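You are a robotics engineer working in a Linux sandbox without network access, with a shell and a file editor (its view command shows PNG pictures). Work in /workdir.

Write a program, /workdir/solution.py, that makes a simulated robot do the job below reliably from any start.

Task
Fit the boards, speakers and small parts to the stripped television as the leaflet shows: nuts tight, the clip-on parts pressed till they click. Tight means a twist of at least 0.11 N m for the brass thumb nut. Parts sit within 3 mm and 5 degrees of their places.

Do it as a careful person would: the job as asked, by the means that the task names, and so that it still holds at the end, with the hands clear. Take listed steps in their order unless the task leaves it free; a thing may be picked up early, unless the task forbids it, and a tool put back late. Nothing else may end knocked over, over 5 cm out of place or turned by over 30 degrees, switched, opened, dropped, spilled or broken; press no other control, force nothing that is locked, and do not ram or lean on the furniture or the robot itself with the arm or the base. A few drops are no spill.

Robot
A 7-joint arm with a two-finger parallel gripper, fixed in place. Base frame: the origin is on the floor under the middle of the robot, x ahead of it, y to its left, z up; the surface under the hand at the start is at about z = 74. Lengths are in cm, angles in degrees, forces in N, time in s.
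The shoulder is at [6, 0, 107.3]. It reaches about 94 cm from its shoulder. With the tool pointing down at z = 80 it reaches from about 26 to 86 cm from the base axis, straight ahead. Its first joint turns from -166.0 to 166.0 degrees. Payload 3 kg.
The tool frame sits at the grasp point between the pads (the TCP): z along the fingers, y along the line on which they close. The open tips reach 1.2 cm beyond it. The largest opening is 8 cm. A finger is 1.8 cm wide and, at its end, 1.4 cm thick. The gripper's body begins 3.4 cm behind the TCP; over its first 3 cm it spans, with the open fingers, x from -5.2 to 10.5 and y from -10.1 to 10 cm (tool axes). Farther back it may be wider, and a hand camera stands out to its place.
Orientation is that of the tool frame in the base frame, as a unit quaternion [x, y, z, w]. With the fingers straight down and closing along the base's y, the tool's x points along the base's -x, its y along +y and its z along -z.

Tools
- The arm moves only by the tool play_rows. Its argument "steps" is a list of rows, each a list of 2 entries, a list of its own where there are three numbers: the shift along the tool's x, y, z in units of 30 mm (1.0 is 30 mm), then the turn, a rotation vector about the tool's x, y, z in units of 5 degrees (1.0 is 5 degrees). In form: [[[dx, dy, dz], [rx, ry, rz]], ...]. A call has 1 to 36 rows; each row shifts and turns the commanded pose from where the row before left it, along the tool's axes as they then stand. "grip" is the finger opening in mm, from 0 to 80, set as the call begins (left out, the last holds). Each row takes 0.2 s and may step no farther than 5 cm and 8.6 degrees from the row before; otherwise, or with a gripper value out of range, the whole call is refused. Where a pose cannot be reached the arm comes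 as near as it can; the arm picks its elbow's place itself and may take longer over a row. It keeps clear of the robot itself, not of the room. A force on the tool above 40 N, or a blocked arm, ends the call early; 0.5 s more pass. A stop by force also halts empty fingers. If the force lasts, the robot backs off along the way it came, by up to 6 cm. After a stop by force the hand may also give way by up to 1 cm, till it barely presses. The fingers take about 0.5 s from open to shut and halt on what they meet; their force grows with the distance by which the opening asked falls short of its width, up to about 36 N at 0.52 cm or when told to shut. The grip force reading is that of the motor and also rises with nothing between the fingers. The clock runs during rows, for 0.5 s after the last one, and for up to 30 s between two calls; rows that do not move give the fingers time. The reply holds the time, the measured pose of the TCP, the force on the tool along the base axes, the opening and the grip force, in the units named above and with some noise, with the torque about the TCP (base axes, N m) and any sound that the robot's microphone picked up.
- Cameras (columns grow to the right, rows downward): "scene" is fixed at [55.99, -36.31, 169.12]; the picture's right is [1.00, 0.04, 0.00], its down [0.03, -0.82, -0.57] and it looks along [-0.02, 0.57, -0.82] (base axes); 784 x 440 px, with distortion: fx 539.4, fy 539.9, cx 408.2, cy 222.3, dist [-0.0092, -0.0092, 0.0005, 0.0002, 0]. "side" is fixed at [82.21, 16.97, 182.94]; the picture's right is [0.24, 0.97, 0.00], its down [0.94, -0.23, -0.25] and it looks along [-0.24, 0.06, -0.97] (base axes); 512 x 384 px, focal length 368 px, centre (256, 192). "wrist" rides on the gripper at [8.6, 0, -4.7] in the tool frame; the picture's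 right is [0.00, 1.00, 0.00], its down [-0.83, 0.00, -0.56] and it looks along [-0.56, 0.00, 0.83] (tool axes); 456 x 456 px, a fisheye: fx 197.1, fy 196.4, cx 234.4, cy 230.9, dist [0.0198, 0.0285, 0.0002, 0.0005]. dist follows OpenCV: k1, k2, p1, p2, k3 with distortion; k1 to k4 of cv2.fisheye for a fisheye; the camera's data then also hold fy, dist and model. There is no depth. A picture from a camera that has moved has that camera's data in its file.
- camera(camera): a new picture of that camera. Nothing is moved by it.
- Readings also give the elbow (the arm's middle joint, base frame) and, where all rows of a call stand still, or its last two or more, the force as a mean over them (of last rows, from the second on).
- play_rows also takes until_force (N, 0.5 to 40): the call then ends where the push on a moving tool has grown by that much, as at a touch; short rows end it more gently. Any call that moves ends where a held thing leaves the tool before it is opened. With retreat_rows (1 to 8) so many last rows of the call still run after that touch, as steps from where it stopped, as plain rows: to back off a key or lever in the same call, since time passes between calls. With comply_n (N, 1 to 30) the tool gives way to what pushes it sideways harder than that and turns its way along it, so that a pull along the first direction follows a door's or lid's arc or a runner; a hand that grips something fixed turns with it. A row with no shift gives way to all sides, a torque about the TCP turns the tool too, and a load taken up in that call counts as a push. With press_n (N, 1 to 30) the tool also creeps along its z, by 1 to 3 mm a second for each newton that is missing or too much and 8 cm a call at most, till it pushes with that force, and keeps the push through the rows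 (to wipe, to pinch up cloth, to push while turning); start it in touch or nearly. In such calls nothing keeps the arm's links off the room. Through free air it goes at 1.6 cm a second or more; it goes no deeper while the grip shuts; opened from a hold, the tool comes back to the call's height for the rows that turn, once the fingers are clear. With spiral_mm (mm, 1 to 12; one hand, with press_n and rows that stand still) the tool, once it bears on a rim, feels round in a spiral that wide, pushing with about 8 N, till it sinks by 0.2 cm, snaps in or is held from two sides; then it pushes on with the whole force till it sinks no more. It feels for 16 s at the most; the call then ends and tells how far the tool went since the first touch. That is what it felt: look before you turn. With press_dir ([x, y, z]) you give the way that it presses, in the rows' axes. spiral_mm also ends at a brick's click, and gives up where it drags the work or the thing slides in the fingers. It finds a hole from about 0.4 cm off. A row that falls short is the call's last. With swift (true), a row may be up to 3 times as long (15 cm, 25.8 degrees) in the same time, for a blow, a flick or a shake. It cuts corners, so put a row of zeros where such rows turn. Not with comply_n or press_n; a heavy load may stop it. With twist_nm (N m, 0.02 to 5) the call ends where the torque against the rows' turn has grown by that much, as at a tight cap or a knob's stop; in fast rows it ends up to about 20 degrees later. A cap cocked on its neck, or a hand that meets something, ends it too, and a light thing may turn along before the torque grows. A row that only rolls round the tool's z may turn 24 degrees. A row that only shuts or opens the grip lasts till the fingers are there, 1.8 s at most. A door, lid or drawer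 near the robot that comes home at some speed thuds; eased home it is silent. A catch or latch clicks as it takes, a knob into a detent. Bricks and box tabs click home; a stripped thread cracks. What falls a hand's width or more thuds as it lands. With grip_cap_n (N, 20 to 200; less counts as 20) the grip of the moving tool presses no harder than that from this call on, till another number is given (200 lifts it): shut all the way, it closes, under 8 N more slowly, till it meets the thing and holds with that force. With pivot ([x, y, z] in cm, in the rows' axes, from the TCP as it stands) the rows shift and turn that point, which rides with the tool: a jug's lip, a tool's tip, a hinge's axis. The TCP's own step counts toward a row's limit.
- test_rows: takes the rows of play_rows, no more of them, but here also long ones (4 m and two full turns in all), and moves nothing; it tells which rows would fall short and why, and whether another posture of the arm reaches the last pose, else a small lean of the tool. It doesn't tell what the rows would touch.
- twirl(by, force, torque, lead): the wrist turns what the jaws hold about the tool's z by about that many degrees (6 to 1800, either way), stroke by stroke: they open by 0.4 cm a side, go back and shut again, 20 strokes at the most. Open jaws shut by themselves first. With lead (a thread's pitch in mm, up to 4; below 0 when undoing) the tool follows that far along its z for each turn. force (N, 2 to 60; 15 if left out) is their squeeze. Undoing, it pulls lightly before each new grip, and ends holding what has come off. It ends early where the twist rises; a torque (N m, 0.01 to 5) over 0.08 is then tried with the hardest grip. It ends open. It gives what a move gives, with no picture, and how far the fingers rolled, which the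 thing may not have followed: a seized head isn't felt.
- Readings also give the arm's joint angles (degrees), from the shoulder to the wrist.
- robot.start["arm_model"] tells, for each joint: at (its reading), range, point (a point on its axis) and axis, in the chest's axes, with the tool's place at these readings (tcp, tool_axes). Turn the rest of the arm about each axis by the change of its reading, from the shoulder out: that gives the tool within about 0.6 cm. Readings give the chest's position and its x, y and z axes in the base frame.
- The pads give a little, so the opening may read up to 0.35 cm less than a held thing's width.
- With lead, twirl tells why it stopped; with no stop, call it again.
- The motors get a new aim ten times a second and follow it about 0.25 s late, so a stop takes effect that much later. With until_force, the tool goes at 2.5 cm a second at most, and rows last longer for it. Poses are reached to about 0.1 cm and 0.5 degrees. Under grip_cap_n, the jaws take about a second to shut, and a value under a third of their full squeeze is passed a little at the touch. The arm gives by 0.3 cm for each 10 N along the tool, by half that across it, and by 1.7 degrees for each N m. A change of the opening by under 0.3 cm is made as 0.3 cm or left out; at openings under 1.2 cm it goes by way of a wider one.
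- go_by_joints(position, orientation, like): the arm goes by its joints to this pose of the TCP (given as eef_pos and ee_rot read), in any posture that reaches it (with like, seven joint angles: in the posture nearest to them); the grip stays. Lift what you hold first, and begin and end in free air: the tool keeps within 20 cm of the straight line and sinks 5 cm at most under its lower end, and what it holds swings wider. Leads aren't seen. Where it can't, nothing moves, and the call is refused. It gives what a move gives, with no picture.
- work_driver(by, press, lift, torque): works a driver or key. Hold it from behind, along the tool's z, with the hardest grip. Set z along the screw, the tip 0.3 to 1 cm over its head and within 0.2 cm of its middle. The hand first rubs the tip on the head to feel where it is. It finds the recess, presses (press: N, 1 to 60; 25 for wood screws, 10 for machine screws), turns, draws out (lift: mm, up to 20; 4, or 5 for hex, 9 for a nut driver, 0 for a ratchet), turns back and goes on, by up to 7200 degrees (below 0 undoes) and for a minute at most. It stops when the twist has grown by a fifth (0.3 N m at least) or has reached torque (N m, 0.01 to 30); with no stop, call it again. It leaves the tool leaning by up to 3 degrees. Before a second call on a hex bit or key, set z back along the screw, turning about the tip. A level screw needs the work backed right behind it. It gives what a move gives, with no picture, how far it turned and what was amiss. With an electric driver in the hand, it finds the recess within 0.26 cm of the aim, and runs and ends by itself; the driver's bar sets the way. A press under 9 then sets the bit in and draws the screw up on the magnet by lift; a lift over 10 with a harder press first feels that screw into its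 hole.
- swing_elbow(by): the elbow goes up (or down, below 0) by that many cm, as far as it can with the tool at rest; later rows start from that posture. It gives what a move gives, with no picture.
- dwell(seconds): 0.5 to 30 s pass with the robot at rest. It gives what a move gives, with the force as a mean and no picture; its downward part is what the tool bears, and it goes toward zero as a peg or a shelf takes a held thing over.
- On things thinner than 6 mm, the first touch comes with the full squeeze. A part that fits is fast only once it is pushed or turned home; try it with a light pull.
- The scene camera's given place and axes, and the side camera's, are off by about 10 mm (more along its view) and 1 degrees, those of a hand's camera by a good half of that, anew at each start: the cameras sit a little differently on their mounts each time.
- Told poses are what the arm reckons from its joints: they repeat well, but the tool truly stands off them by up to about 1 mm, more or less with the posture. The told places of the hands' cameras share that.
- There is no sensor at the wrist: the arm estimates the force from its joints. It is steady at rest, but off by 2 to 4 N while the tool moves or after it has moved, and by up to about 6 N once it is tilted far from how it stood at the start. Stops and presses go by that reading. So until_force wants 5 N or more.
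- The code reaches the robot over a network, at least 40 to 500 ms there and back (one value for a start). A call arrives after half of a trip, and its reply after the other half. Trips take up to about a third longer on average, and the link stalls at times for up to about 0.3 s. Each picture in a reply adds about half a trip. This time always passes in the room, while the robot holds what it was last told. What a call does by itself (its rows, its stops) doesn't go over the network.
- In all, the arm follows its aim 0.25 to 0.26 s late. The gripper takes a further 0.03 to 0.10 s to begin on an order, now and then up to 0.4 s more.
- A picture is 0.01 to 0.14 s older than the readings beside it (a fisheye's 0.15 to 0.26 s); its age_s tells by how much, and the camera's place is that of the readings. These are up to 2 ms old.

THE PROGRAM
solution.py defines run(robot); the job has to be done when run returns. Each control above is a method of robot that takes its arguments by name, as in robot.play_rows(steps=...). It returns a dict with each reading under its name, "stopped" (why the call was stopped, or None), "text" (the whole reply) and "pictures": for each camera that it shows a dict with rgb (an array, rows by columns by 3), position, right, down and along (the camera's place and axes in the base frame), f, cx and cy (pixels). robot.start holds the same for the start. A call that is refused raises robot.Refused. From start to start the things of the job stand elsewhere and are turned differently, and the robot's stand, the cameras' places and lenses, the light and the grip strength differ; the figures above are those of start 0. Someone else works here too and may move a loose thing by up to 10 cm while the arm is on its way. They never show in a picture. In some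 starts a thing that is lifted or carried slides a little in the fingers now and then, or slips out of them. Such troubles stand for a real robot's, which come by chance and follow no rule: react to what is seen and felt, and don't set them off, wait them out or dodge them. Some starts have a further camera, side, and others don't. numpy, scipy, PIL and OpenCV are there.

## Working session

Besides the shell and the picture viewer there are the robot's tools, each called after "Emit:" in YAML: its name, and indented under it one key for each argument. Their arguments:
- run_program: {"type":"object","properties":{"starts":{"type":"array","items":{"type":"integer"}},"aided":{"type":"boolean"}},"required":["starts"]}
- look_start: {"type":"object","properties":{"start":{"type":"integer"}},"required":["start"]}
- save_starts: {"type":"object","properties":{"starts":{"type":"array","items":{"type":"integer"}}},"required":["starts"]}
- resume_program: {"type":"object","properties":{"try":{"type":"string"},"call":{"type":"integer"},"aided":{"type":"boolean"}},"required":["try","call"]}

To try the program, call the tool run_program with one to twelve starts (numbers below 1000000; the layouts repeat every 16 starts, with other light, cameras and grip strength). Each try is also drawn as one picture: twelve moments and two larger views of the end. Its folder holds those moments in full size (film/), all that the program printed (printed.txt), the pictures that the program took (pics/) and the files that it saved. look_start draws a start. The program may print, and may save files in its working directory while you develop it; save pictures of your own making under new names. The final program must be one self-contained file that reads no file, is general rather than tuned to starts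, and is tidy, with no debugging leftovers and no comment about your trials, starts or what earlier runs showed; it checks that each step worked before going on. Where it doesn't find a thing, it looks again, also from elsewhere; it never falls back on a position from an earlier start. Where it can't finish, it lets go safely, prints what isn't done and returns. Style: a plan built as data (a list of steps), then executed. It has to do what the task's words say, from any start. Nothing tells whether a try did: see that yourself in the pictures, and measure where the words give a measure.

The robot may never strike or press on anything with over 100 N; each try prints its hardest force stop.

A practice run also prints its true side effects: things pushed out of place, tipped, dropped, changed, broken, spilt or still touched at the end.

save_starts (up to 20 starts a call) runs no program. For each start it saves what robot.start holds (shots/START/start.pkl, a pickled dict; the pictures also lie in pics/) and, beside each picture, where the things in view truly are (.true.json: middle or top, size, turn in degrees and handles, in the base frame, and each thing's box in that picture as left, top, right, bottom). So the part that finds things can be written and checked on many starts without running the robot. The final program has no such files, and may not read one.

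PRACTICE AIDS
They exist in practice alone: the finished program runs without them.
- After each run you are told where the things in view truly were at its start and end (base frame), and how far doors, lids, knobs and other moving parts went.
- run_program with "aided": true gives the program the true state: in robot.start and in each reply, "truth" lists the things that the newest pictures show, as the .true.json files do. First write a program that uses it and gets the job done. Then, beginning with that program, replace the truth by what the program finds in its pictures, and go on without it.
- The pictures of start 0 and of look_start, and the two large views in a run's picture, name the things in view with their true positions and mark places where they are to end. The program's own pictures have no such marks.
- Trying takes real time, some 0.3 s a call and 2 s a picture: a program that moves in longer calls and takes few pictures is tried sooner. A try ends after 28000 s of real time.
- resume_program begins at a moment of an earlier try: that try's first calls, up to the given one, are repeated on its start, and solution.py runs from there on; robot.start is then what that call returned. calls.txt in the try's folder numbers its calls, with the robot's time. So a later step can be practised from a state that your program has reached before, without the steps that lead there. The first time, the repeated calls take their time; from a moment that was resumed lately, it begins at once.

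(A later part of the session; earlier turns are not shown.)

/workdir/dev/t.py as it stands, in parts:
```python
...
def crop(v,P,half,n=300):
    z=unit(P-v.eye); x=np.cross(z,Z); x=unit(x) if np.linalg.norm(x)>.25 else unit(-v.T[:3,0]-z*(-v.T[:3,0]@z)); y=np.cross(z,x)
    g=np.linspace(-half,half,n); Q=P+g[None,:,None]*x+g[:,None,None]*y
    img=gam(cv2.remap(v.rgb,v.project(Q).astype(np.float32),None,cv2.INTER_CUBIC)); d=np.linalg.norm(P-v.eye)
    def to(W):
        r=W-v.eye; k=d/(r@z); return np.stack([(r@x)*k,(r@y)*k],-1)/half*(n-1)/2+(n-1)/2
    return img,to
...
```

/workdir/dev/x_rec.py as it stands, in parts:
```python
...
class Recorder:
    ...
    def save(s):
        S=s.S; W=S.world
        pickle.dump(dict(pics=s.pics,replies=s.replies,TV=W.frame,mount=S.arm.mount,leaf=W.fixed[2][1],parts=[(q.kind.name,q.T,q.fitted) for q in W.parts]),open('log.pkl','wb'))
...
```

Emit:
run_program:
  starts: [200,201,202,203,204,205,206,207,208,209,210,211]

```text
start 200: the program ran to its end; ended at 2902 s after 1067 calls; force stops 0; side effects: none; picture: runs/033_start200/film.png
truly, at the start (base frame, cm): nylon spacer middle [17.7, 30.3, 74.6], turned 44.0 degrees; nylon spacer middle [26.7, 25.4, 75.4], turned -12.0 degrees; nylon spacer middle [34.4, 13.6, 74.6], turned -43.0 degrees; nylon spacer middle [45.3, 1.4, 74.6], turned -83.0 degrees; green main board middle [78.8, 8.2, 76.7], turned -7.0 degrees; blue timing board middle [17.1, 56.7, 76.3], turned -45.0 degrees; brass thumb nut middle [26.7, 19.4, 74.7], turned -18.0 degrees; brass thumb nut middle [30.2, 14.9, 74.7], turned -2.0 degrees; brass thumb nut middle [38.7, 9.1, 74.7], turned 139.0 degrees; brass thumb nut middle [39.7, 14.9, 75.5], turned 103.0 degrees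; black heat sink middle [62.7, -4.2, 75.6], turned 159.0 degrees; brown supply board middle [23.8, 67.7, 76.4], turned 68.0 degrees; tin shield middle [27.2, 50.6, 75.8], turned -29.0 degrees; small speaker middle [18.4, 44.6, 76.0], turned -45.0 degrees; small speaker middle [55.2, -10.0, 75.3], turned 148.0 degrees; white mains inlet middle [12.7, 54.1, 75.7], turned 73.0 degrees
truly, at the end (base frame, cm): nylon spacer middle [49.2, 26.0, 77.0], turned 44.0 degrees; nylon spacer middle [57.7, 17.6, 77.0], turned 86.0 degrees; green main board middle [56.3, 24.6, 78.6], turned -44.0 degrees; blue timing board middle [50.3, 35.7, 77.3], turned -44.0 degrees; brass thumb nut middle [49.1, 26.0, 78.4], turned -180.0 degrees; brass thumb nut middle [57.7, 17.6, 78.4], turned 28.0 degrees; brass thumb nut middle [63.3, 23.3, 78.4], turned -124.0 degrees; brass thumb nut middle [54.7, 31.7, 78.4], turned -71.0 degrees; black heat sink middle [56.2, 25.8, 78.7], turned 135.0 degrees; brown supply board middle [40.5, 41.1, 78.7], turned -44.0 degrees; tin shield middle [50.3, 35.7, 77.4], turned -45.0 degrees; small speaker middle [32.3, 31.6, 77.6], turned -45.0 degrees; small speaker middle [49.5, 14.8, 77.6], turned -45.0 degrees; white mains inlet middle [32.1, 38.6, 77.5], turned 136.0 degrees; red key block middle [40.7, 23.0, 77.4], turned -45.0 degrees; yellow cable saddle middle [44.9, 28.1, 77.4], turned -44.0 degrees
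Mishap: the thumb nut does not go into its place.
All parts are fitted.

start 201: the program ran to its end; ended at 2342 s after 945 calls; force stops 0; side effects: none; picture: runs/033_start201/film.png
truly, at the start (base frame, cm): nylon spacer middle [29.5, 32.2, 75.4], turned 21.0 degrees; nylon spacer middle [39.0, 18.1, 75.4], turned 128.0 degrees; nylon spacer middle [40.7, 21.0, 75.4], turned 111.0 degrees; nylon spacer middle [31.4, 25.5, 75.4], turned -117.0 degrees; green main board middle [82.2, 21.4, 76.4], turned -1.0 degrees; blue timing board middle [17.1, 63.8, 76.3], turned -45.0 degrees; brass thumb nut middle [36.7, 26.1, 75.5], turned 30.0 degrees; brass thumb nut middle [41.4, 15.2, 75.5], turned 68.0 degrees; brass thumb nut middle [25.5, 31.0, 75.5], turned 110.0 degrees; brass thumb nut middle [51.3, 12.0, 75.5], turned -73.0 degrees; black heat sink middle [69.9, 12.0, 75.6], turned -82.0 degrees; brown supply board middle [24.0, 71.2, 76.8], turned 136.0 degrees; tin shield middle [24.2, 56.0, 75.8], turned -45.0 degrees; small speaker middle [18.4, 51.7, 76.0], turned -45.0 degrees; small speaker middle [81.1, 5.9, 76.0], turned 133.0 degrees; white mains inlet middle [28.8, 60.3, 75.7], turned 142.0 degrees
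truly, at the end (base frame, cm): nylon spacer middle [54.5, 38.7, 77.0], turned 22.0 degrees; nylon spacer middle [62.9, 30.2, 77.0], turned 112.0 degrees; nylon spacer middle [57.2, 24.6, 77.0], turned -116.0 degrees; green main board middle [55.8, 31.7, 78.6], turned -45.0 degrees; blue timing board middle [50.0, 42.8, 77.3], turned -45.0 degrees; brass thumb nut middle [62.9, 30.2, 78.4], turned 94.0 degrees; brass thumb nut middle [54.4, 38.7, 78.4], turned 141.0 degrees; brass thumb nut middle [48.8, 33.1, 78.4], turned 131.0 degrees; brass thumb nut middle [57.2, 24.5, 78.4], turned 25.0 degrees; black heat sink middle [55.8, 32.8, 78.7], turned -45.0 degrees; brown supply board middle [40.3, 48.4, 78.7], turned -45.0 degrees; tin shield middle [50.1, 42.8, 77.4], turned -45.0 degrees; small speaker middle [32.0, 39.0, 77.6], turned -45.0 degrees; small speaker middle [48.9, 21.9, 77.6], turned -45.0 degrees; white mains inlet middle [31.9, 45.9, 77.5], turned -45.0 degrees; red key block middle [40.3, 30.3, 77.4], turned 134.0 degrees
All parts are fitted.

start 202: the program ran to its end; ended at 2423 s after 882 calls; force stops 0; side effects: none; picture: runs/033_start202/film.png
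truly, at the start (base frame, cm): nylon spacer middle [44.6, 12.8, 75.4], turned 39.0 degrees; nylon spacer middle [31.0, 23.1, 75.4], turned 147.0 degrees; nylon spacer middle [32.3, 17.2, 75.4], turned -62.0 degrees; nylon spacer middle [13.4, 32.7, 74.6], turned 36.0 degrees; green main board middle [76.0, 7.8, 76.3], turned -40.0 degrees; blue timing board middle [13.6, 60.2, 76.3], turned -45.0 degrees; brass thumb nut middle [24.8, 19.5, 74.7], turned -119.0 degrees; brass thumb nut middle [18.4, 27.8, 74.7], turned -154.0 degrees; brass thumb nut middle [39.0, 8.5, 74.7], turned -69.0 degrees; brass thumb nut middle [43.1, 7.2, 75.5], turned 99.0 degrees; black heat sink middle [47.7, 0.8, 75.5], turned 41.0 degrees; brown supply board middle [25.2, 66.4, 77.1], turned -112.0 degrees; tin shield middle [19.6, 53.0, 75.8], turned -126.0 degrees; small speaker middle [14.9, 48.1, 76.0], turned -45.0 degrees; small speaker middle [60.0, -1.4, 76.0], turned 75.0 degrees; white mains inlet middle [4.7, 56.3, 75.7], turned 44.0 degrees
truly, at the end (base frame, cm): green main board middle [52.0, 28.0, 78.6], turned -45.0 degrees; blue timing board middle [46.3, 39.1, 77.3], turned -45.0 degrees; brass thumb nut middle [53.5, 20.9, 78.4], turned -12.0 degrees; brass thumb nut middle [45.0, 29.3, 78.4], turned -41.0 degrees; brass thumb nut middle [59.2, 26.6, 78.4], turned 39.0 degrees; brass thumb nut middle [50.7, 35.0, 78.4], turned 85.0 degrees; black heat sink middle [52.0, 29.1, 78.7], turned 135.0 degrees; brown supply board middle [36.5, 44.6, 78.7], turned -45.0 degrees; tin shield middle [46.2, 39.1, 77.4], turned -45.0 degrees; small speaker middle [28.2, 35.1, 77.6], turned -45.0 degrees; small speaker middle [45.3, 18.2, 77.6], turned -45.0 degrees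; white mains inlet middle [28.1, 42.0, 77.5], turned 136.0 degrees; red key block middle [36.6, 26.5, 77.4], turned 136.0 degrees; yellow cable saddle middle [35.0, 34.8, 77.4], turned 136.0 degrees; yellow cable saddle middle [40.8, 31.5, 77.4], turned -45.0 degrees; black socket plate middle [58.2, 21.9, 78.1], turned -44.0 degrees
Mishap: the thumb nut slipped out of the fingers.
All parts are fitted.

start 203: the program ran to its end; ended at 2233 s after 884 calls; force stops 0; side effects: none; picture: runs/033_start203/film.png
truly, at the start (base frame, cm): nylon spacer middle [37.8, 16.8, 74.6], turned -67.0 degrees; nylon spacer middle [44.6, 14.1, 75.4], turned 127.0 degrees; nylon spacer middle [37.5, 20.0, 74.6], turned -129.0 degrees; nylon spacer middle [40.5, -13.2, 75.4], turned -9.0 degrees; green main board middle [70.0, -31.7, 76.8], turned 167.0 degrees; blue timing board middle [57.2, 43.0, 76.3], turned -90.0 degrees; brass thumb nut middle [40.9, 1.5, 75.5], turned 103.0 degrees; brass thumb nut middle [43.1, 21.3, 75.5], turned 10.0 degrees; brass thumb nut middle [43.5, 7.9, 75.5], turned 81.0 degrees; brass thumb nut middle [37.9, -7.6, 74.7], turned 174.0 degrees; black heat sink middle [66.1, -21.6, 75.6], turned 172.0 degrees; brown supply board middle [69.1, 32.8, 76.8], turned -56.0 degrees; tin shield middle [56.7, 32.5, 75.8], turned -90.0 degrees; small speaker middle [49.6, 33.5, 76.0], turned -90.0 degrees; small speaker middle [40.4, -24.9, 76.0], turned -68.0 degrees; white mains inlet middle [63.9, 43.3, 75.7], turned 73.0 degrees
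truly, at the end (base frame, cm): green main board middle [61.5, -7.2, 78.6], turned -91.0 degrees; blue timing board middle [65.3, 4.8, 77.3], turned -90.0 degrees; brass thumb nut middle [57.5, -13.2, 78.4], turned 131.0 degrees; brass thumb nut middle [57.5, -1.2, 78.4], turned 12.0 degrees; brass thumb nut middle [65.5, -1.3, 78.4], turned 113.0 degrees; brass thumb nut middle [65.5, -13.3, 78.4], turned -88.0 degrees; black heat sink middle [62.3, -6.4, 78.7], turned 89.0 degrees; brown supply board middle [62.4, 15.5, 78.7], turned -90.0 degrees; tin shield middle [65.3, 4.7, 77.4], turned -90.0 degrees; small speaker middle [49.9, 14.8, 77.6], turned -90.0 degrees; small speaker middle [49.8, -9.2, 77.6], turned -90.0 degrees; white mains inlet middle [54.7, 19.8, 77.5], turned -90.0 degrees; red key block middle [49.5, 2.8, 77.4], turned -90.0 degrees; yellow cable saddle middle [54.4, 9.8, 77.4], turned -89.0 degrees; yellow cable saddle middle [56.1, 3.3, 77.4], turned -90.0 degrees; black socket plate middle [61.4, -15.8, 78.1], turned -90.0 degrees
All parts are fitted.

start 204: the program ran to its end; ended at 2526 s after 885 calls; force stops 0; side effects: none; picture: runs/033_start204/film.png
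truly, at the start (base frame, cm): nylon spacer middle [28.0, 26.2, 74.6], turned 40.0 degrees; nylon spacer middle [35.3, 26.8, 75.4], turned 90.0 degrees; nylon spacer middle [32.6, 25.0, 75.4], turned 46.0 degrees; nylon spacer middle [45.8, 8.2, 74.6], turned -97.0 degrees; green main board middle [80.8, 17.2, 76.8], turned 101.0 degrees; blue timing board middle [20.6, 60.2, 76.3], turned -45.0 degrees; brass thumb nut middle [29.3, 34.8, 75.5], turned -62.0 degrees; brass thumb nut middle [34.8, 18.3, 74.7], turned 98.0 degrees; brass thumb nut middle [38.2, 20.8, 75.5], turned 112.0 degrees; brass thumb nut middle [52.5, 8.6, 75.5], turned -45.0 degrees; black heat sink middle [54.5, 3.7, 75.6], turned 16.0 degrees; brown supply board middle [32.7, 66.3, 77.1], turned 174.0 degrees; tin shield middle [27.7, 52.5, 75.8], turned -45.0 degrees; small speaker middle [22.0, 48.1, 76.0], turned -45.0 degrees; small speaker middle [79.2, -7.1, 75.2], turned -162.0 degrees; white mains inlet middle [14.9, 53.2, 75.7], turned 9.0 degrees
truly, at the end (base frame, cm): nylon spacer middle [52.1, 29.4, 77.0], turned 39.0 degrees; nylon spacer middle [60.6, 20.9, 77.0], turned -99.0 degrees; green main board middle [59.1, 28.0, 78.6], turned -45.0 degrees; blue timing board middle [53.4, 39.2, 77.3], turned -45.0 degrees; brass thumb nut middle [52.1, 29.4, 78.4], turned 39.0 degrees; brass thumb nut middle [66.2, 26.5, 78.4], turned -148.0 degrees; brass thumb nut middle [57.8, 35.0, 78.4], turned -48.0 degrees; brass thumb nut middle [60.5, 20.9, 78.4], turned 41.0 degrees; black heat sink middle [59.1, 29.1, 78.7], turned -45.0 degrees; brown supply board middle [43.7, 44.7, 78.7], turned -45.0 degrees; tin shield middle [53.5, 39.2, 77.4], turned -45.0 degrees; small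 speaker middle [35.4, 35.4, 77.6], turned -46.0 degrees; small speaker middle [52.3, 18.3, 77.6], turned -45.0 degrees; white mains inlet middle [35.3, 42.3, 77.5], turned 135.0 degrees; red key block middle [43.6, 26.6, 77.4], turned -46.0 degrees; yellow cable saddle middle [42.1, 35.0, 77.4], turned -46.0 degrees
All parts are fitted.

start 205: the program ran to its end; ended at 2263 s after 846 calls; force stops 0; side effects: none; picture: runs/033_start205/film.png
truly, at the start (base frame, cm): nylon spacer middle [38.7, 24.0, 75.4], turned 164.0 degrees; nylon spacer middle [42.4, 12.8, 74.6], turned -25.0 degrees; nylon spacer middle [31.2, 25.5, 75.4], turned -62.0 degrees; nylon spacer middle [40.8, 17.6, 75.4], turned -128.0 degrees; green main board middle [87.4, 5.1, 76.3], turned 8.0 degrees; blue timing board middle [24.2, 56.7, 76.3], turned -45.0 degrees; brass thumb nut middle [48.1, 5.9, 74.7], turned -13.0 degrees; brass thumb nut middle [51.0, 5.7, 75.5], turned -127.0 degrees; brass thumb nut middle [44.2, 16.2, 75.5], turned -33.0 degrees; brass thumb nut middle [56.0, 5.1, 75.5], turned -45.0 degrees; black heat sink middle [71.1, 10.8, 75.6], turned 144.0 degrees; brown supply board middle [34.8, 60.2, 77.1], turned -45.0 degrees; tin shield middle [31.3, 48.9, 75.8], turned -45.0 degrees; small speaker middle [26.9, 41.0, 76.0], turned -3.0 degrees; small speaker middle [66.0, -8.3, 76.0], turned 38.0 degrees; white mains inlet middle [20.6, 53.7, 75.7], turned -103.0 degrees
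truly, at the end (base frame, cm): green main board middle [62.7, 24.6, 78.6], turned -45.0 degrees; blue timing board middle [56.8, 35.8, 77.3], turned -44.0 degrees; brass thumb nut middle [64.1, 17.5, 78.4], turned 21.0 degrees; brass thumb nut middle [55.6, 26.0, 78.4], turned -30.0 degrees; brass thumb nut middle [61.2, 31.6, 78.4], turned 42.0 degrees; brass thumb nut middle [69.7, 23.2, 78.4], turned 131.0 degrees; black heat sink middle [62.7, 25.7, 78.7], turned 135.0 degrees; brown supply board middle [47.1, 41.3, 78.7], turned -45.0 degrees; tin shield middle [56.9, 35.7, 77.4], turned -45.0 degrees; small speaker middle [38.8, 31.9, 77.6], turned -45.0 degrees; small speaker middle [55.8, 14.9, 77.6], turned -45.0 degrees; white mains inlet middle [38.7, 38.8, 77.5], turned -45.0 degrees; red key block middle [47.1, 23.2, 77.4], turned -45.0 degrees; yellow cable saddle middle [45.5, 31.5, 77.4], turned -45.0 degrees; yellow cable saddle middle [51.4, 28.2, 77.4], turned -45.0 degrees; black socket plate middle [68.7, 18.5, 78.1], turned -45.0 degrees
All parts are fitted.

start 206: the program ran to its end; ended at 2466 s after 1002 calls; force stops 0; side effects: none; picture: runs/033_start206/film.png
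truly, at the start (base frame, cm): nylon spacer middle [26.4, 41.9, 74.6], turned 50.0 degrees; nylon spacer middle [31.0, 44.1, 75.4], turned 0.0 degrees; nylon spacer middle [41.6, 28.9, 75.4], turned -99.0 degrees; nylon spacer middle [34.5, 33.6, 74.6], turned 129.0 degrees; green main board middle [88.2, 16.7, 76.0], turned -125.0 degrees; blue timing board middle [24.2, 70.9, 76.3], turned -45.0 degrees; brass thumb nut middle [26.7, 39.4, 74.7], turned 22.0 degrees; brass thumb nut middle [48.4, 22.5, 75.5], turned 147.0 degrees; brass thumb nut middle [43.6, 25.5, 74.7], turned 149.0 degrees; brass thumb nut middle [51.4, 24.4, 75.5], turned 36.0 degrees; black heat sink middle [62.7, 17.9, 75.6], turned 114.0 degrees; brown supply board middle [34.8, 74.4, 77.1], turned -45.0 degrees; tin shield middle [31.3, 63.1, 75.8], turned -45.0 degrees; small speaker middle [25.5, 58.8, 76.0], turned -45.0 degrees; small speaker middle [69.6, 13.6, 76.0], turned 64.0 degrees; white mains inlet middle [28.6, 80.1, 75.7], turned 55.0 degrees
truly, at the end (base frame, cm): nylon spacer middle [55.5, 40.1, 77.0], turned 49.0 degrees; green main board middle [62.7, 38.6, 78.6], turned -45.0 degrees; blue timing board middle [56.8, 49.8, 77.3], turned -45.0 degrees; brass thumb nut middle [64.1, 31.6, 78.4], turned 38.0 degrees; brass thumb nut middle [69.7, 37.2, 78.4], turned -30.0 degrees; brass thumb nut middle [55.6, 40.0, 78.4], turned -91.0 degrees; brass thumb nut middle [61.2, 45.7, 78.4], turned -115.0 degrees; black heat sink middle [62.7, 39.8, 78.7], turned 135.0 degrees; brown supply board middle [47.1, 55.3, 78.7], turned -45.0 degrees; tin shield middle [56.8, 49.8, 77.4], turned -45.0 degrees; small speaker middle [38.8, 45.9, 77.6], turned -45.0 degrees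; small speaker middle [55.8, 28.9, 77.6], turned -45.0 degrees; white mains inlet middle [38.6, 52.8, 77.5], turned -45.0 degrees; red key block middle [47.1, 37.2, 77.4], turned 135.0 degrees; yellow cable saddle middle [45.5, 45.5, 77.4], turned -45.0 degrees; yellow cable saddle middle [51.4, 42.2, 77.4], turned -45.0 degrees
Mishap: the arm did not get where it was sent (stopped in row 8: the held thing left the tool; the commanded pose is now the measured one).
Mishap: the mains inlet has slid down between the fingers.
All parts are fitted.

start 207: the program ran to its end; ended at 2215 s after 824 calls; force stops 0; side effects: none; picture: runs/033_start207/film.png
truly, at the start (base frame, cm): nylon spacer middle [21.4, 28.8, 75.4], turned 5.0 degrees; nylon spacer middle [35.3, 20.3, 75.4], turned 8.0 degrees; nylon spacer middle [30.0, 16.5, 74.6], turned -42.0 degrees; nylon spacer middle [37.9, 8.8, 74.6], turned -44.0 degrees; green main board middle [80.1, 18.9, 76.1], turned -113.0 degrees; blue timing board middle [17.1, 56.7, 76.3], turned -45.0 degrees; brass thumb nut middle [49.1, 2.9, 75.5], turned -21.0 degrees; brass thumb nut middle [17.1, 29.1, 74.7], turned 102.0 degrees; brass thumb nut middle [23.7, 22.3, 74.7], turned 169.0 degrees; brass thumb nut middle [47.7, 6.3, 75.5], turned 18.0 degrees; black heat sink middle [73.1, -10.0, 75.3], turned 86.0 degrees; brown supply board middle [22.5, 67.8, 76.1], turned 131.0 degrees; tin shield middle [30.3, 53.5, 75.8], turned -46.0 degrees; small speaker middle [18.4, 44.6, 76.0], turned -45.0 degrees; small speaker middle [58.7, 0.1, 76.0], turned -135.0 degrees; white mains inlet middle [7.6, 53.0, 75.7], turned 75.0 degrees
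truly, at the end (base frame, cm): green main board middle [55.4, 24.1, 78.6], turned -45.0 degrees; blue timing board middle [49.7, 35.3, 77.3], turned -45.0 degrees; brass thumb nut middle [48.4, 25.5, 78.4], turned 135.0 degrees; brass thumb nut middle [54.1, 31.2, 78.4], turned -140.0 degrees; brass thumb nut middle [56.9, 17.0, 78.4], turned -103.0 degrees; brass thumb nut middle [62.6, 22.7, 78.4], turned -151.0 degrees; black heat sink middle [55.4, 25.2, 78.7], turned 135.0 degrees; brown supply board middle [40.0, 40.8, 78.7], turned -45.0 degrees; tin shield middle [49.7, 35.3, 77.4], turned -46.0 degrees; small speaker middle [31.7, 31.4, 77.6], turned -45.0 degrees; small speaker middle [48.6, 14.4, 77.6], turned -45.0 degrees; white mains inlet middle [31.6, 38.4, 77.5], turned 135.0 degrees; red key block middle [39.9, 22.7, 77.4], turned 135.0 degrees; yellow cable saddle middle [38.4, 31.1, 77.4], turned -45.0 degrees; yellow cable saddle middle [44.3, 27.7, 77.4], turned -45.0 degrees; black socket plate middle [61.6, 18.0, 78.1], turned -45.0 degrees
All parts are fitted.

start 208: the program ran to its end; ended at 2762 s after 1017 calls; force stops 0; side effects: none; picture: runs/033_start208/film.png
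truly, at the start (base frame, cm): nylon spacer middle [36.7, 24.8, 74.6], turned 81.0 degrees; nylon spacer middle [33.1, 31.8, 75.4], turned -127.0 degrees; nylon spacer middle [41.6, 22.8, 75.4], turned -68.0 degrees; nylon spacer middle [32.1, 34.9, 75.4], turned 172.0 degrees; green main board middle [85.7, 17.1, 76.8], turned -87.0 degrees; blue timing board middle [27.7, 60.2, 76.3], turned -45.0 degrees; brass thumb nut middle [37.1, 33.1, 75.5], turned -71.0 degrees; brass thumb nut middle [46.8, 22.2, 75.5], turned 22.0 degrees; brass thumb nut middle [51.2, 10.2, 74.7], turned 68.0 degrees; brass thumb nut middle [51.6, 18.5, 75.5], turned 4.0 degrees; black heat sink middle [84.3, -5.6, 75.3], turned 11.0 degrees; brown supply board middle [37.5, 67.2, 77.1], turned -32.0 degrees; tin shield middle [37.5, 51.0, 75.8], turned 32.0 degrees; small speaker middle [29.1, 48.1, 76.0], turned -45.0 degrees; small speaker middle [59.5, -0.8, 75.3], turned 144.0 degrees; white mains inlet middle [23.3, 57.8, 75.7], turned 179.0 degrees
truly, at the end (base frame, cm): green main board middle [66.2, 27.9, 78.6], turned -45.0 degrees; blue timing board middle [60.4, 39.2, 77.3], turned -45.0 degrees; brass thumb nut middle [59.1, 29.4, 78.4], turned -96.0 degrees; brass thumb nut middle [64.7, 35.0, 78.4], turned -2.0 degrees; brass thumb nut middle [67.5, 20.9, 78.4], turned 165.0 degrees; brass thumb nut middle [73.2, 26.5, 78.4], turned -41.0 degrees; black heat sink middle [66.2, 29.1, 78.7], turned 135.0 degrees; brown supply board middle [50.6, 44.7, 78.7], turned -45.0 degrees; tin shield middle [60.4, 39.1, 77.4], turned -45.0 degrees; small speaker middle [42.3, 35.3, 77.6], turned -45.0 degrees; small speaker middle [59.2, 18.3, 77.6], turned -45.0 degrees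; white mains inlet middle [42.2, 42.2, 77.5], turned -45.0 degrees; red key block middle [50.6, 26.6, 77.4], turned 134.0 degrees; yellow cable saddle middle [49.0, 34.9, 77.4], turned -44.0 degrees; yellow cable saddle middle [54.9, 31.6, 77.4], turned -45.0 degrees; black socket plate middle [72.2, 21.8, 78.1], turned -45.0 degrees
All parts are fitted.

start 209: the program ran to its end; ended at 2266 s after 902 calls; force stops 0; side effects: none; picture: runs/033_start209/film.png
truly, at the start (base frame, cm): nylon spacer middle [38.1, 18.3, 74.6], turned -81.0 degrees; nylon spacer middle [45.6, 21.6, 75.4], turned 172.0 degrees; nylon spacer middle [38.9, -10.2, 74.6], turned -150.0 degrees; nylon spacer middle [44.6, -7.9, 75.4], turned 156.0 degrees; green main board middle [72.2, -33.4, 76.5], turned -169.0 degrees; blue timing board middle [57.2, 43.0, 76.3], turned -90.0 degrees; brass thumb nut middle [38.9, 10.5, 74.7], turned -133.0 degrees; brass thumb nut middle [41.3, 2.9, 75.5], turned 47.0 degrees; brass thumb nut middle [37.9, -15.6, 74.7], turned -22.0 degrees; brass thumb nut middle [42.7, -13.2, 75.5], turned 84.0 degrees; black heat sink middle [56.0, -31.8, 75.6], turned 79.0 degrees; brown supply board middle [67.1, 42.7, 76.8], turned -172.0 degrees; tin shield middle [65.2, 29.3, 75.8], turned 157.0 degrees; small speaker middle [53.0, 33.5, 76.0], turned -94.0 degrees; small speaker middle [39.0, -31.9, 75.9], turned -113.0 degrees; white mains inlet middle [46.8, 32.2, 75.7], turned 151.0 degrees
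truly, at the end (base frame, cm): green main board middle [61.2, -7.3, 78.6], turned -91.0 degrees; blue timing board middle [65.1, 4.7, 77.3], turned -91.0 degrees; brass thumb nut middle [65.2, -1.3, 78.4], turned -67.0 degrees; brass thumb nut middle [57.1, -13.2, 78.4], turned 99.0 degrees; brass thumb nut middle [57.2, -1.2, 78.4], turned 93.0 degrees; brass thumb nut middle [65.1, -13.3, 78.4], turned -177.0 degrees; black heat sink middle [62.0, -6.5, 78.7], turned 89.0 degrees; brown supply board middle [62.3, 15.5, 78.7], turned -91.0 degrees; tin shield middle [65.1, 4.7, 77.4], turned 89.0 degrees; small speaker middle [49.8, 14.9, 77.6], turned -91.0 degrees; small speaker middle [49.4, -9.1, 77.6], turned -90.0 degrees; white mains inlet middle [54.6, 19.8, 77.5], turned 89.0 degrees; red key block middle [49.3, 2.9, 77.4], turned -91.0 degrees; yellow cable saddle middle [55.9, 3.3, 77.4], turned -90.0 degrees; yellow cable saddle middle [54.2, 9.8, 77.4], turned -91.0 degrees; black socket plate middle [61.0, -15.9, 78.1], turned -91.0 degrees
Mishap: the speaker has slid down between the fingers.
All parts are fitted.

start 210: the program ran to its end; ended at 2357 s after 911 calls; force stops 0; side effects: none; picture: runs/033_start210/film.png
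truly, at the start (base frame, cm): nylon spacer middle [29.2, 35.6, 75.4], turned 41.0 degrees; nylon spacer middle [22.8, 37.9, 74.6], turned -48.0 degrees; nylon spacer middle [36.1, 25.7, 74.6], turned 28.0 degrees; nylon spacer middle [32.5, 27.7, 74.6], turned 9.0 degrees; green main board middle [85.5, 16.3, 76.2], turned -129.0 degrees; blue timing board middle [20.6, 67.3, 76.3], turned -45.0 degrees; brass thumb nut middle [39.8, 30.3, 75.5], turned 71.0 degrees; brass thumb nut middle [47.9, 22.7, 75.5], turned 122.0 degrees; brass thumb nut middle [34.6, 30.5, 75.5], turned 180.0 degrees; brass thumb nut middle [38.2, 23.2, 74.7], turned 73.0 degrees; black heat sink middle [75.2, 28.1, 75.6], turned -35.0 degrees; brown supply board middle [33.3, 72.9, 77.1], turned -138.0 degrees; tin shield middle [27.7, 59.5, 75.8], turned -45.0 degrees; small speaker middle [22.0, 55.2, 76.0], turned -45.0 degrees; small speaker middle [55.3, 4.4, 75.3], turned 148.0 degrees; white mains inlet middle [18.5, 61.5, 75.7], turned 47.0 degrees
truly, at the end (base frame, cm): green main board middle [59.3, 35.1, 78.6], turned -45.0 degrees; brass thumb nut middle [60.6, 28.0, 78.4], turned 144.0 degrees; brass thumb nut middle [57.9, 42.2, 78.4], turned 99.0 degrees; brass thumb nut middle [52.2, 36.5, 78.4], turned 158.0 degrees; brass thumb nut middle [66.3, 33.6, 78.4], turned 174.0 degrees; black heat sink middle [59.3, 36.2, 78.7], turned -46.0 degrees; brown supply board middle [43.8, 51.8, 78.7], turned -45.0 degrees; tin shield middle [53.5, 46.3, 77.4], turned -45.0 degrees; small speaker middle [35.5, 42.5, 77.6], turned -45.0 degrees; small speaker middle [52.4, 25.4, 77.6], turned -45.0 degrees; white mains inlet middle [35.4, 49.4, 77.5], turned -45.0 degrees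; red key block middle [43.7, 33.7, 77.4], turned 135.0 degrees; yellow cable saddle middle [48.0, 38.7, 77.4], turned 135.0 degrees; yellow cable saddle middle [42.2, 42.1, 77.4], turned 135.0 degrees; black socket plate middle [65.3, 29.0, 78.1], turned -45.0 degrees; stripped television middle [51.2, 41.2, 76.6], turned -45.0 degrees
Mishap: the arm did not get where it was sent (stopped in row 5: the held thing left the tool; the commanded pose is now the measured one).
All parts are fitted.

start 211: the program ran to its end; ended at 2593 s after 956 calls; force stops 1, the hardest at 40 N; side effects: none; picture: runs/033_start211/film.png
truly, at the start (base frame, cm): nylon spacer middle [38.1, 31.3, 75.4], turned -107.0 degrees; nylon spacer middle [38.5, 22.6, 74.6], turned 29.0 degrees; nylon spacer middle [34.9, 34.6, 75.4], turned 76.0 degrees; nylon spacer middle [29.9, 32.2, 74.6], turned -143.0 degrees; green main board middle [87.8, 17.6, 76.4], turned 161.0 degrees; blue timing board middle [20.6, 67.3, 76.3], turned -45.0 degrees; brass thumb nut middle [24.9, 42.1, 75.5], turned -151.0 degrees; brass thumb nut middle [41.2, 19.4, 74.7], turned -126.0 degrees; brass thumb nut middle [46.1, 19.0, 75.5], turned -27.0 degrees; brass thumb nut middle [53.8, 16.3, 75.5], turned 0.0 degrees; black heat sink middle [57.0, 8.1, 75.6], turned -122.0 degrees; brown supply board middle [37.2, 68.7, 76.8], turned -62.0 degrees; tin shield middle [28.6, 60.5, 75.8], turned -81.0 degrees; small speaker middle [22.0, 55.2, 76.0], turned -45.0 degrees; small speaker middle [65.4, 12.4, 76.0], turned -45.0 degrees; white mains inlet middle [16.0, 61.4, 75.7], turned -45.0 degrees
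truly, at the end (base frame, cm): green main board middle [59.2, 35.2, 78.6], turned -45.0 degrees; blue timing board middle [53.5, 46.4, 77.3], turned -45.0 degrees; brass thumb nut middle [60.6, 28.2, 78.4], turned 169.0 degrees; brass thumb nut middle [57.8, 42.3, 78.4], turned -8.0 degrees; brass thumb nut middle [66.3, 33.8, 78.4], turned 86.0 degrees; brass thumb nut middle [52.2, 36.7, 78.4], turned -29.0 degrees; black heat sink middle [59.2, 36.4, 78.7], turned -45.0 degrees; brown supply board middle [43.7, 52.0, 78.7], turned -45.0 degrees; tin shield middle [53.5, 46.4, 77.4], turned -45.0 degrees; small speaker middle [35.4, 42.6, 77.6], turned -45.0 degrees; small speaker middle [52.3, 25.6, 77.6], turned -45.0 degrees; white mains inlet middle [35.3, 49.5, 77.5], turned -45.0 degrees; red key block middle [43.7, 33.9, 77.4], turned 135.0 degrees; yellow cable saddle middle [42.1, 42.2, 77.4], turned -45.0 degrees; yellow cable saddle middle [48.0, 38.9, 77.4], turned -45.0 degrees; black socket plate middle [65.3, 29.1, 78.1], turned -45.0 degrees
Mishap: the arm did not get where it was sent (stopped in row 4: the held thing left the tool; the commanded pose is now the measured one).
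Mishap: the fingers met something on their way to the mains inlet.
Mishap: the fingers met something on their way to the mains inlet.
All parts are fitted.
```

```bash
cd /workdir; ls runs/033_start200 runs/033_start200/film; cat runs/033_start200/printed.txt; ls runs/033_start200/pics | tail -5
```

```text
runs/033_start200:
calls.txt
film
film.png
pics
printed.txt
solution.py

runs/033_start200/film:
00_0s.png
01_50s.png
02_144s.png
03_245s.png
04_394s.png
05_611s.png
06_1061s.png
07_1314s.png
08_1628s.png
09_2014s.png
10_2481s.png
11_2902s.png
Mishap: the thumb nut does not go into its place.
All parts are fitted.
983_wrist.png
985_wrist.json
985_wrist.png
987_wrist.json
987_wrist.png
```

View /workdir/runs/033_start200/film.png

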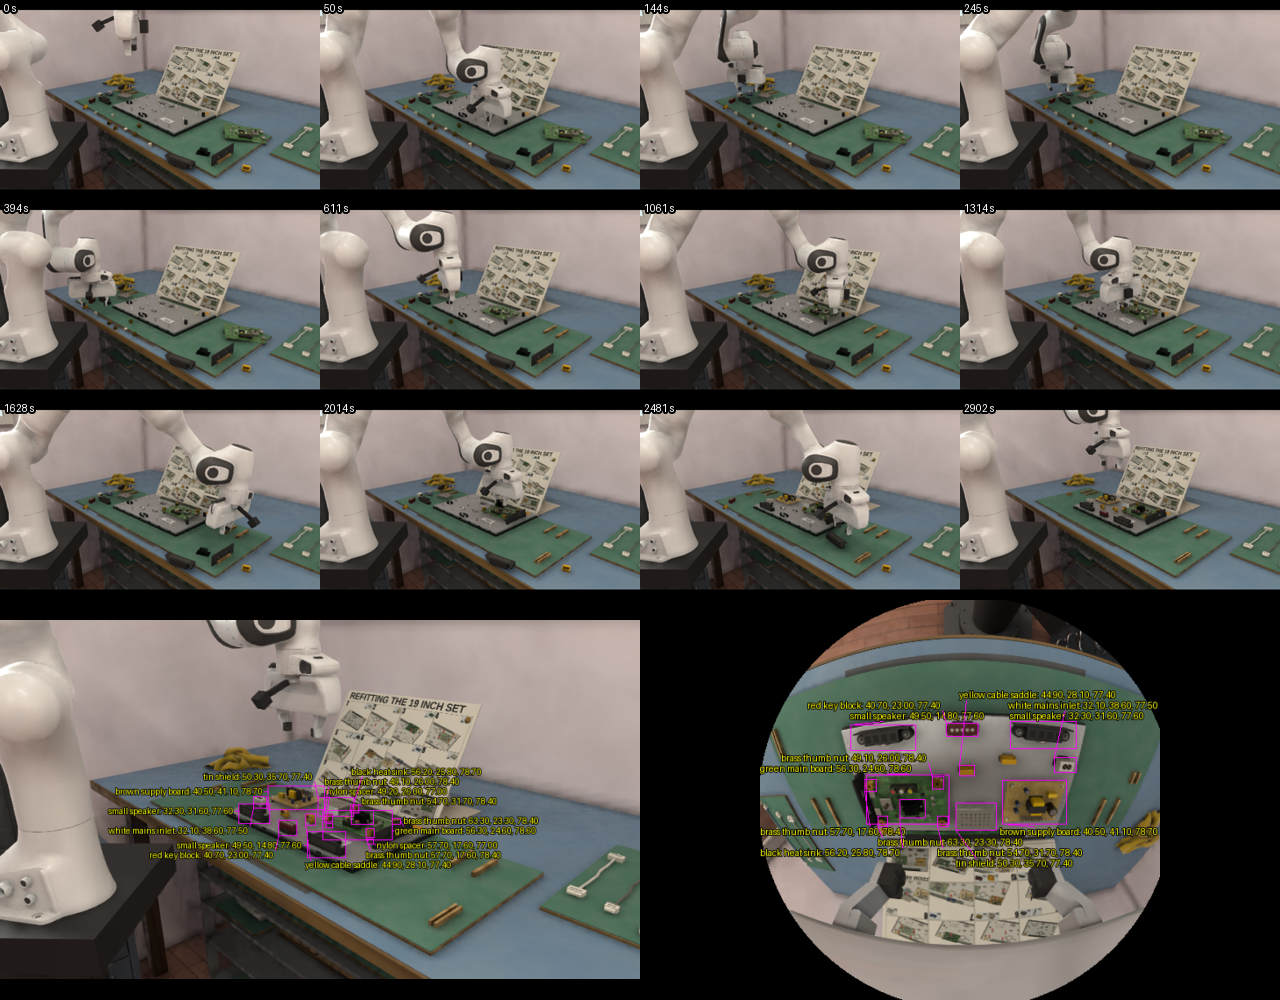

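```bash
cd /workdir; python - <<'E'
from PIL import Image
ims=[]
for s in range(200,212):
    im=Image.open(f'runs/033_start{s}/film.png').crop((820,670,1130,860)).resize((620,380),Image.LANCZOS)
    ims.append(im)
for k in range(2):
    W=Image.new('RGB',(1240,1140))
    for i,im in enumerate(ims[6*k:6*k+6]):
        W.paste(im,((i%2)*620,(i//2)*380))
    W.save(f'v/end033_{k}.png')
E
for s in 200 201 202 203 204 205 206 207 208 209 210 211; do echo $s; grep -c -i click runs/033_start$s/calls.txt; done; head -5 runs/033_start211/calls.txt | cut -c1-300
```

```text
200
0
201
0
202
0
203
0
204
0
205
0
206
0
207
0
208
0
209
0
210
0
211
0
1 0.2 s camera
2 1.0 s camera
3 4.8 s play_rows
4 5.1 s camera
5 8.6 s play_rows
```

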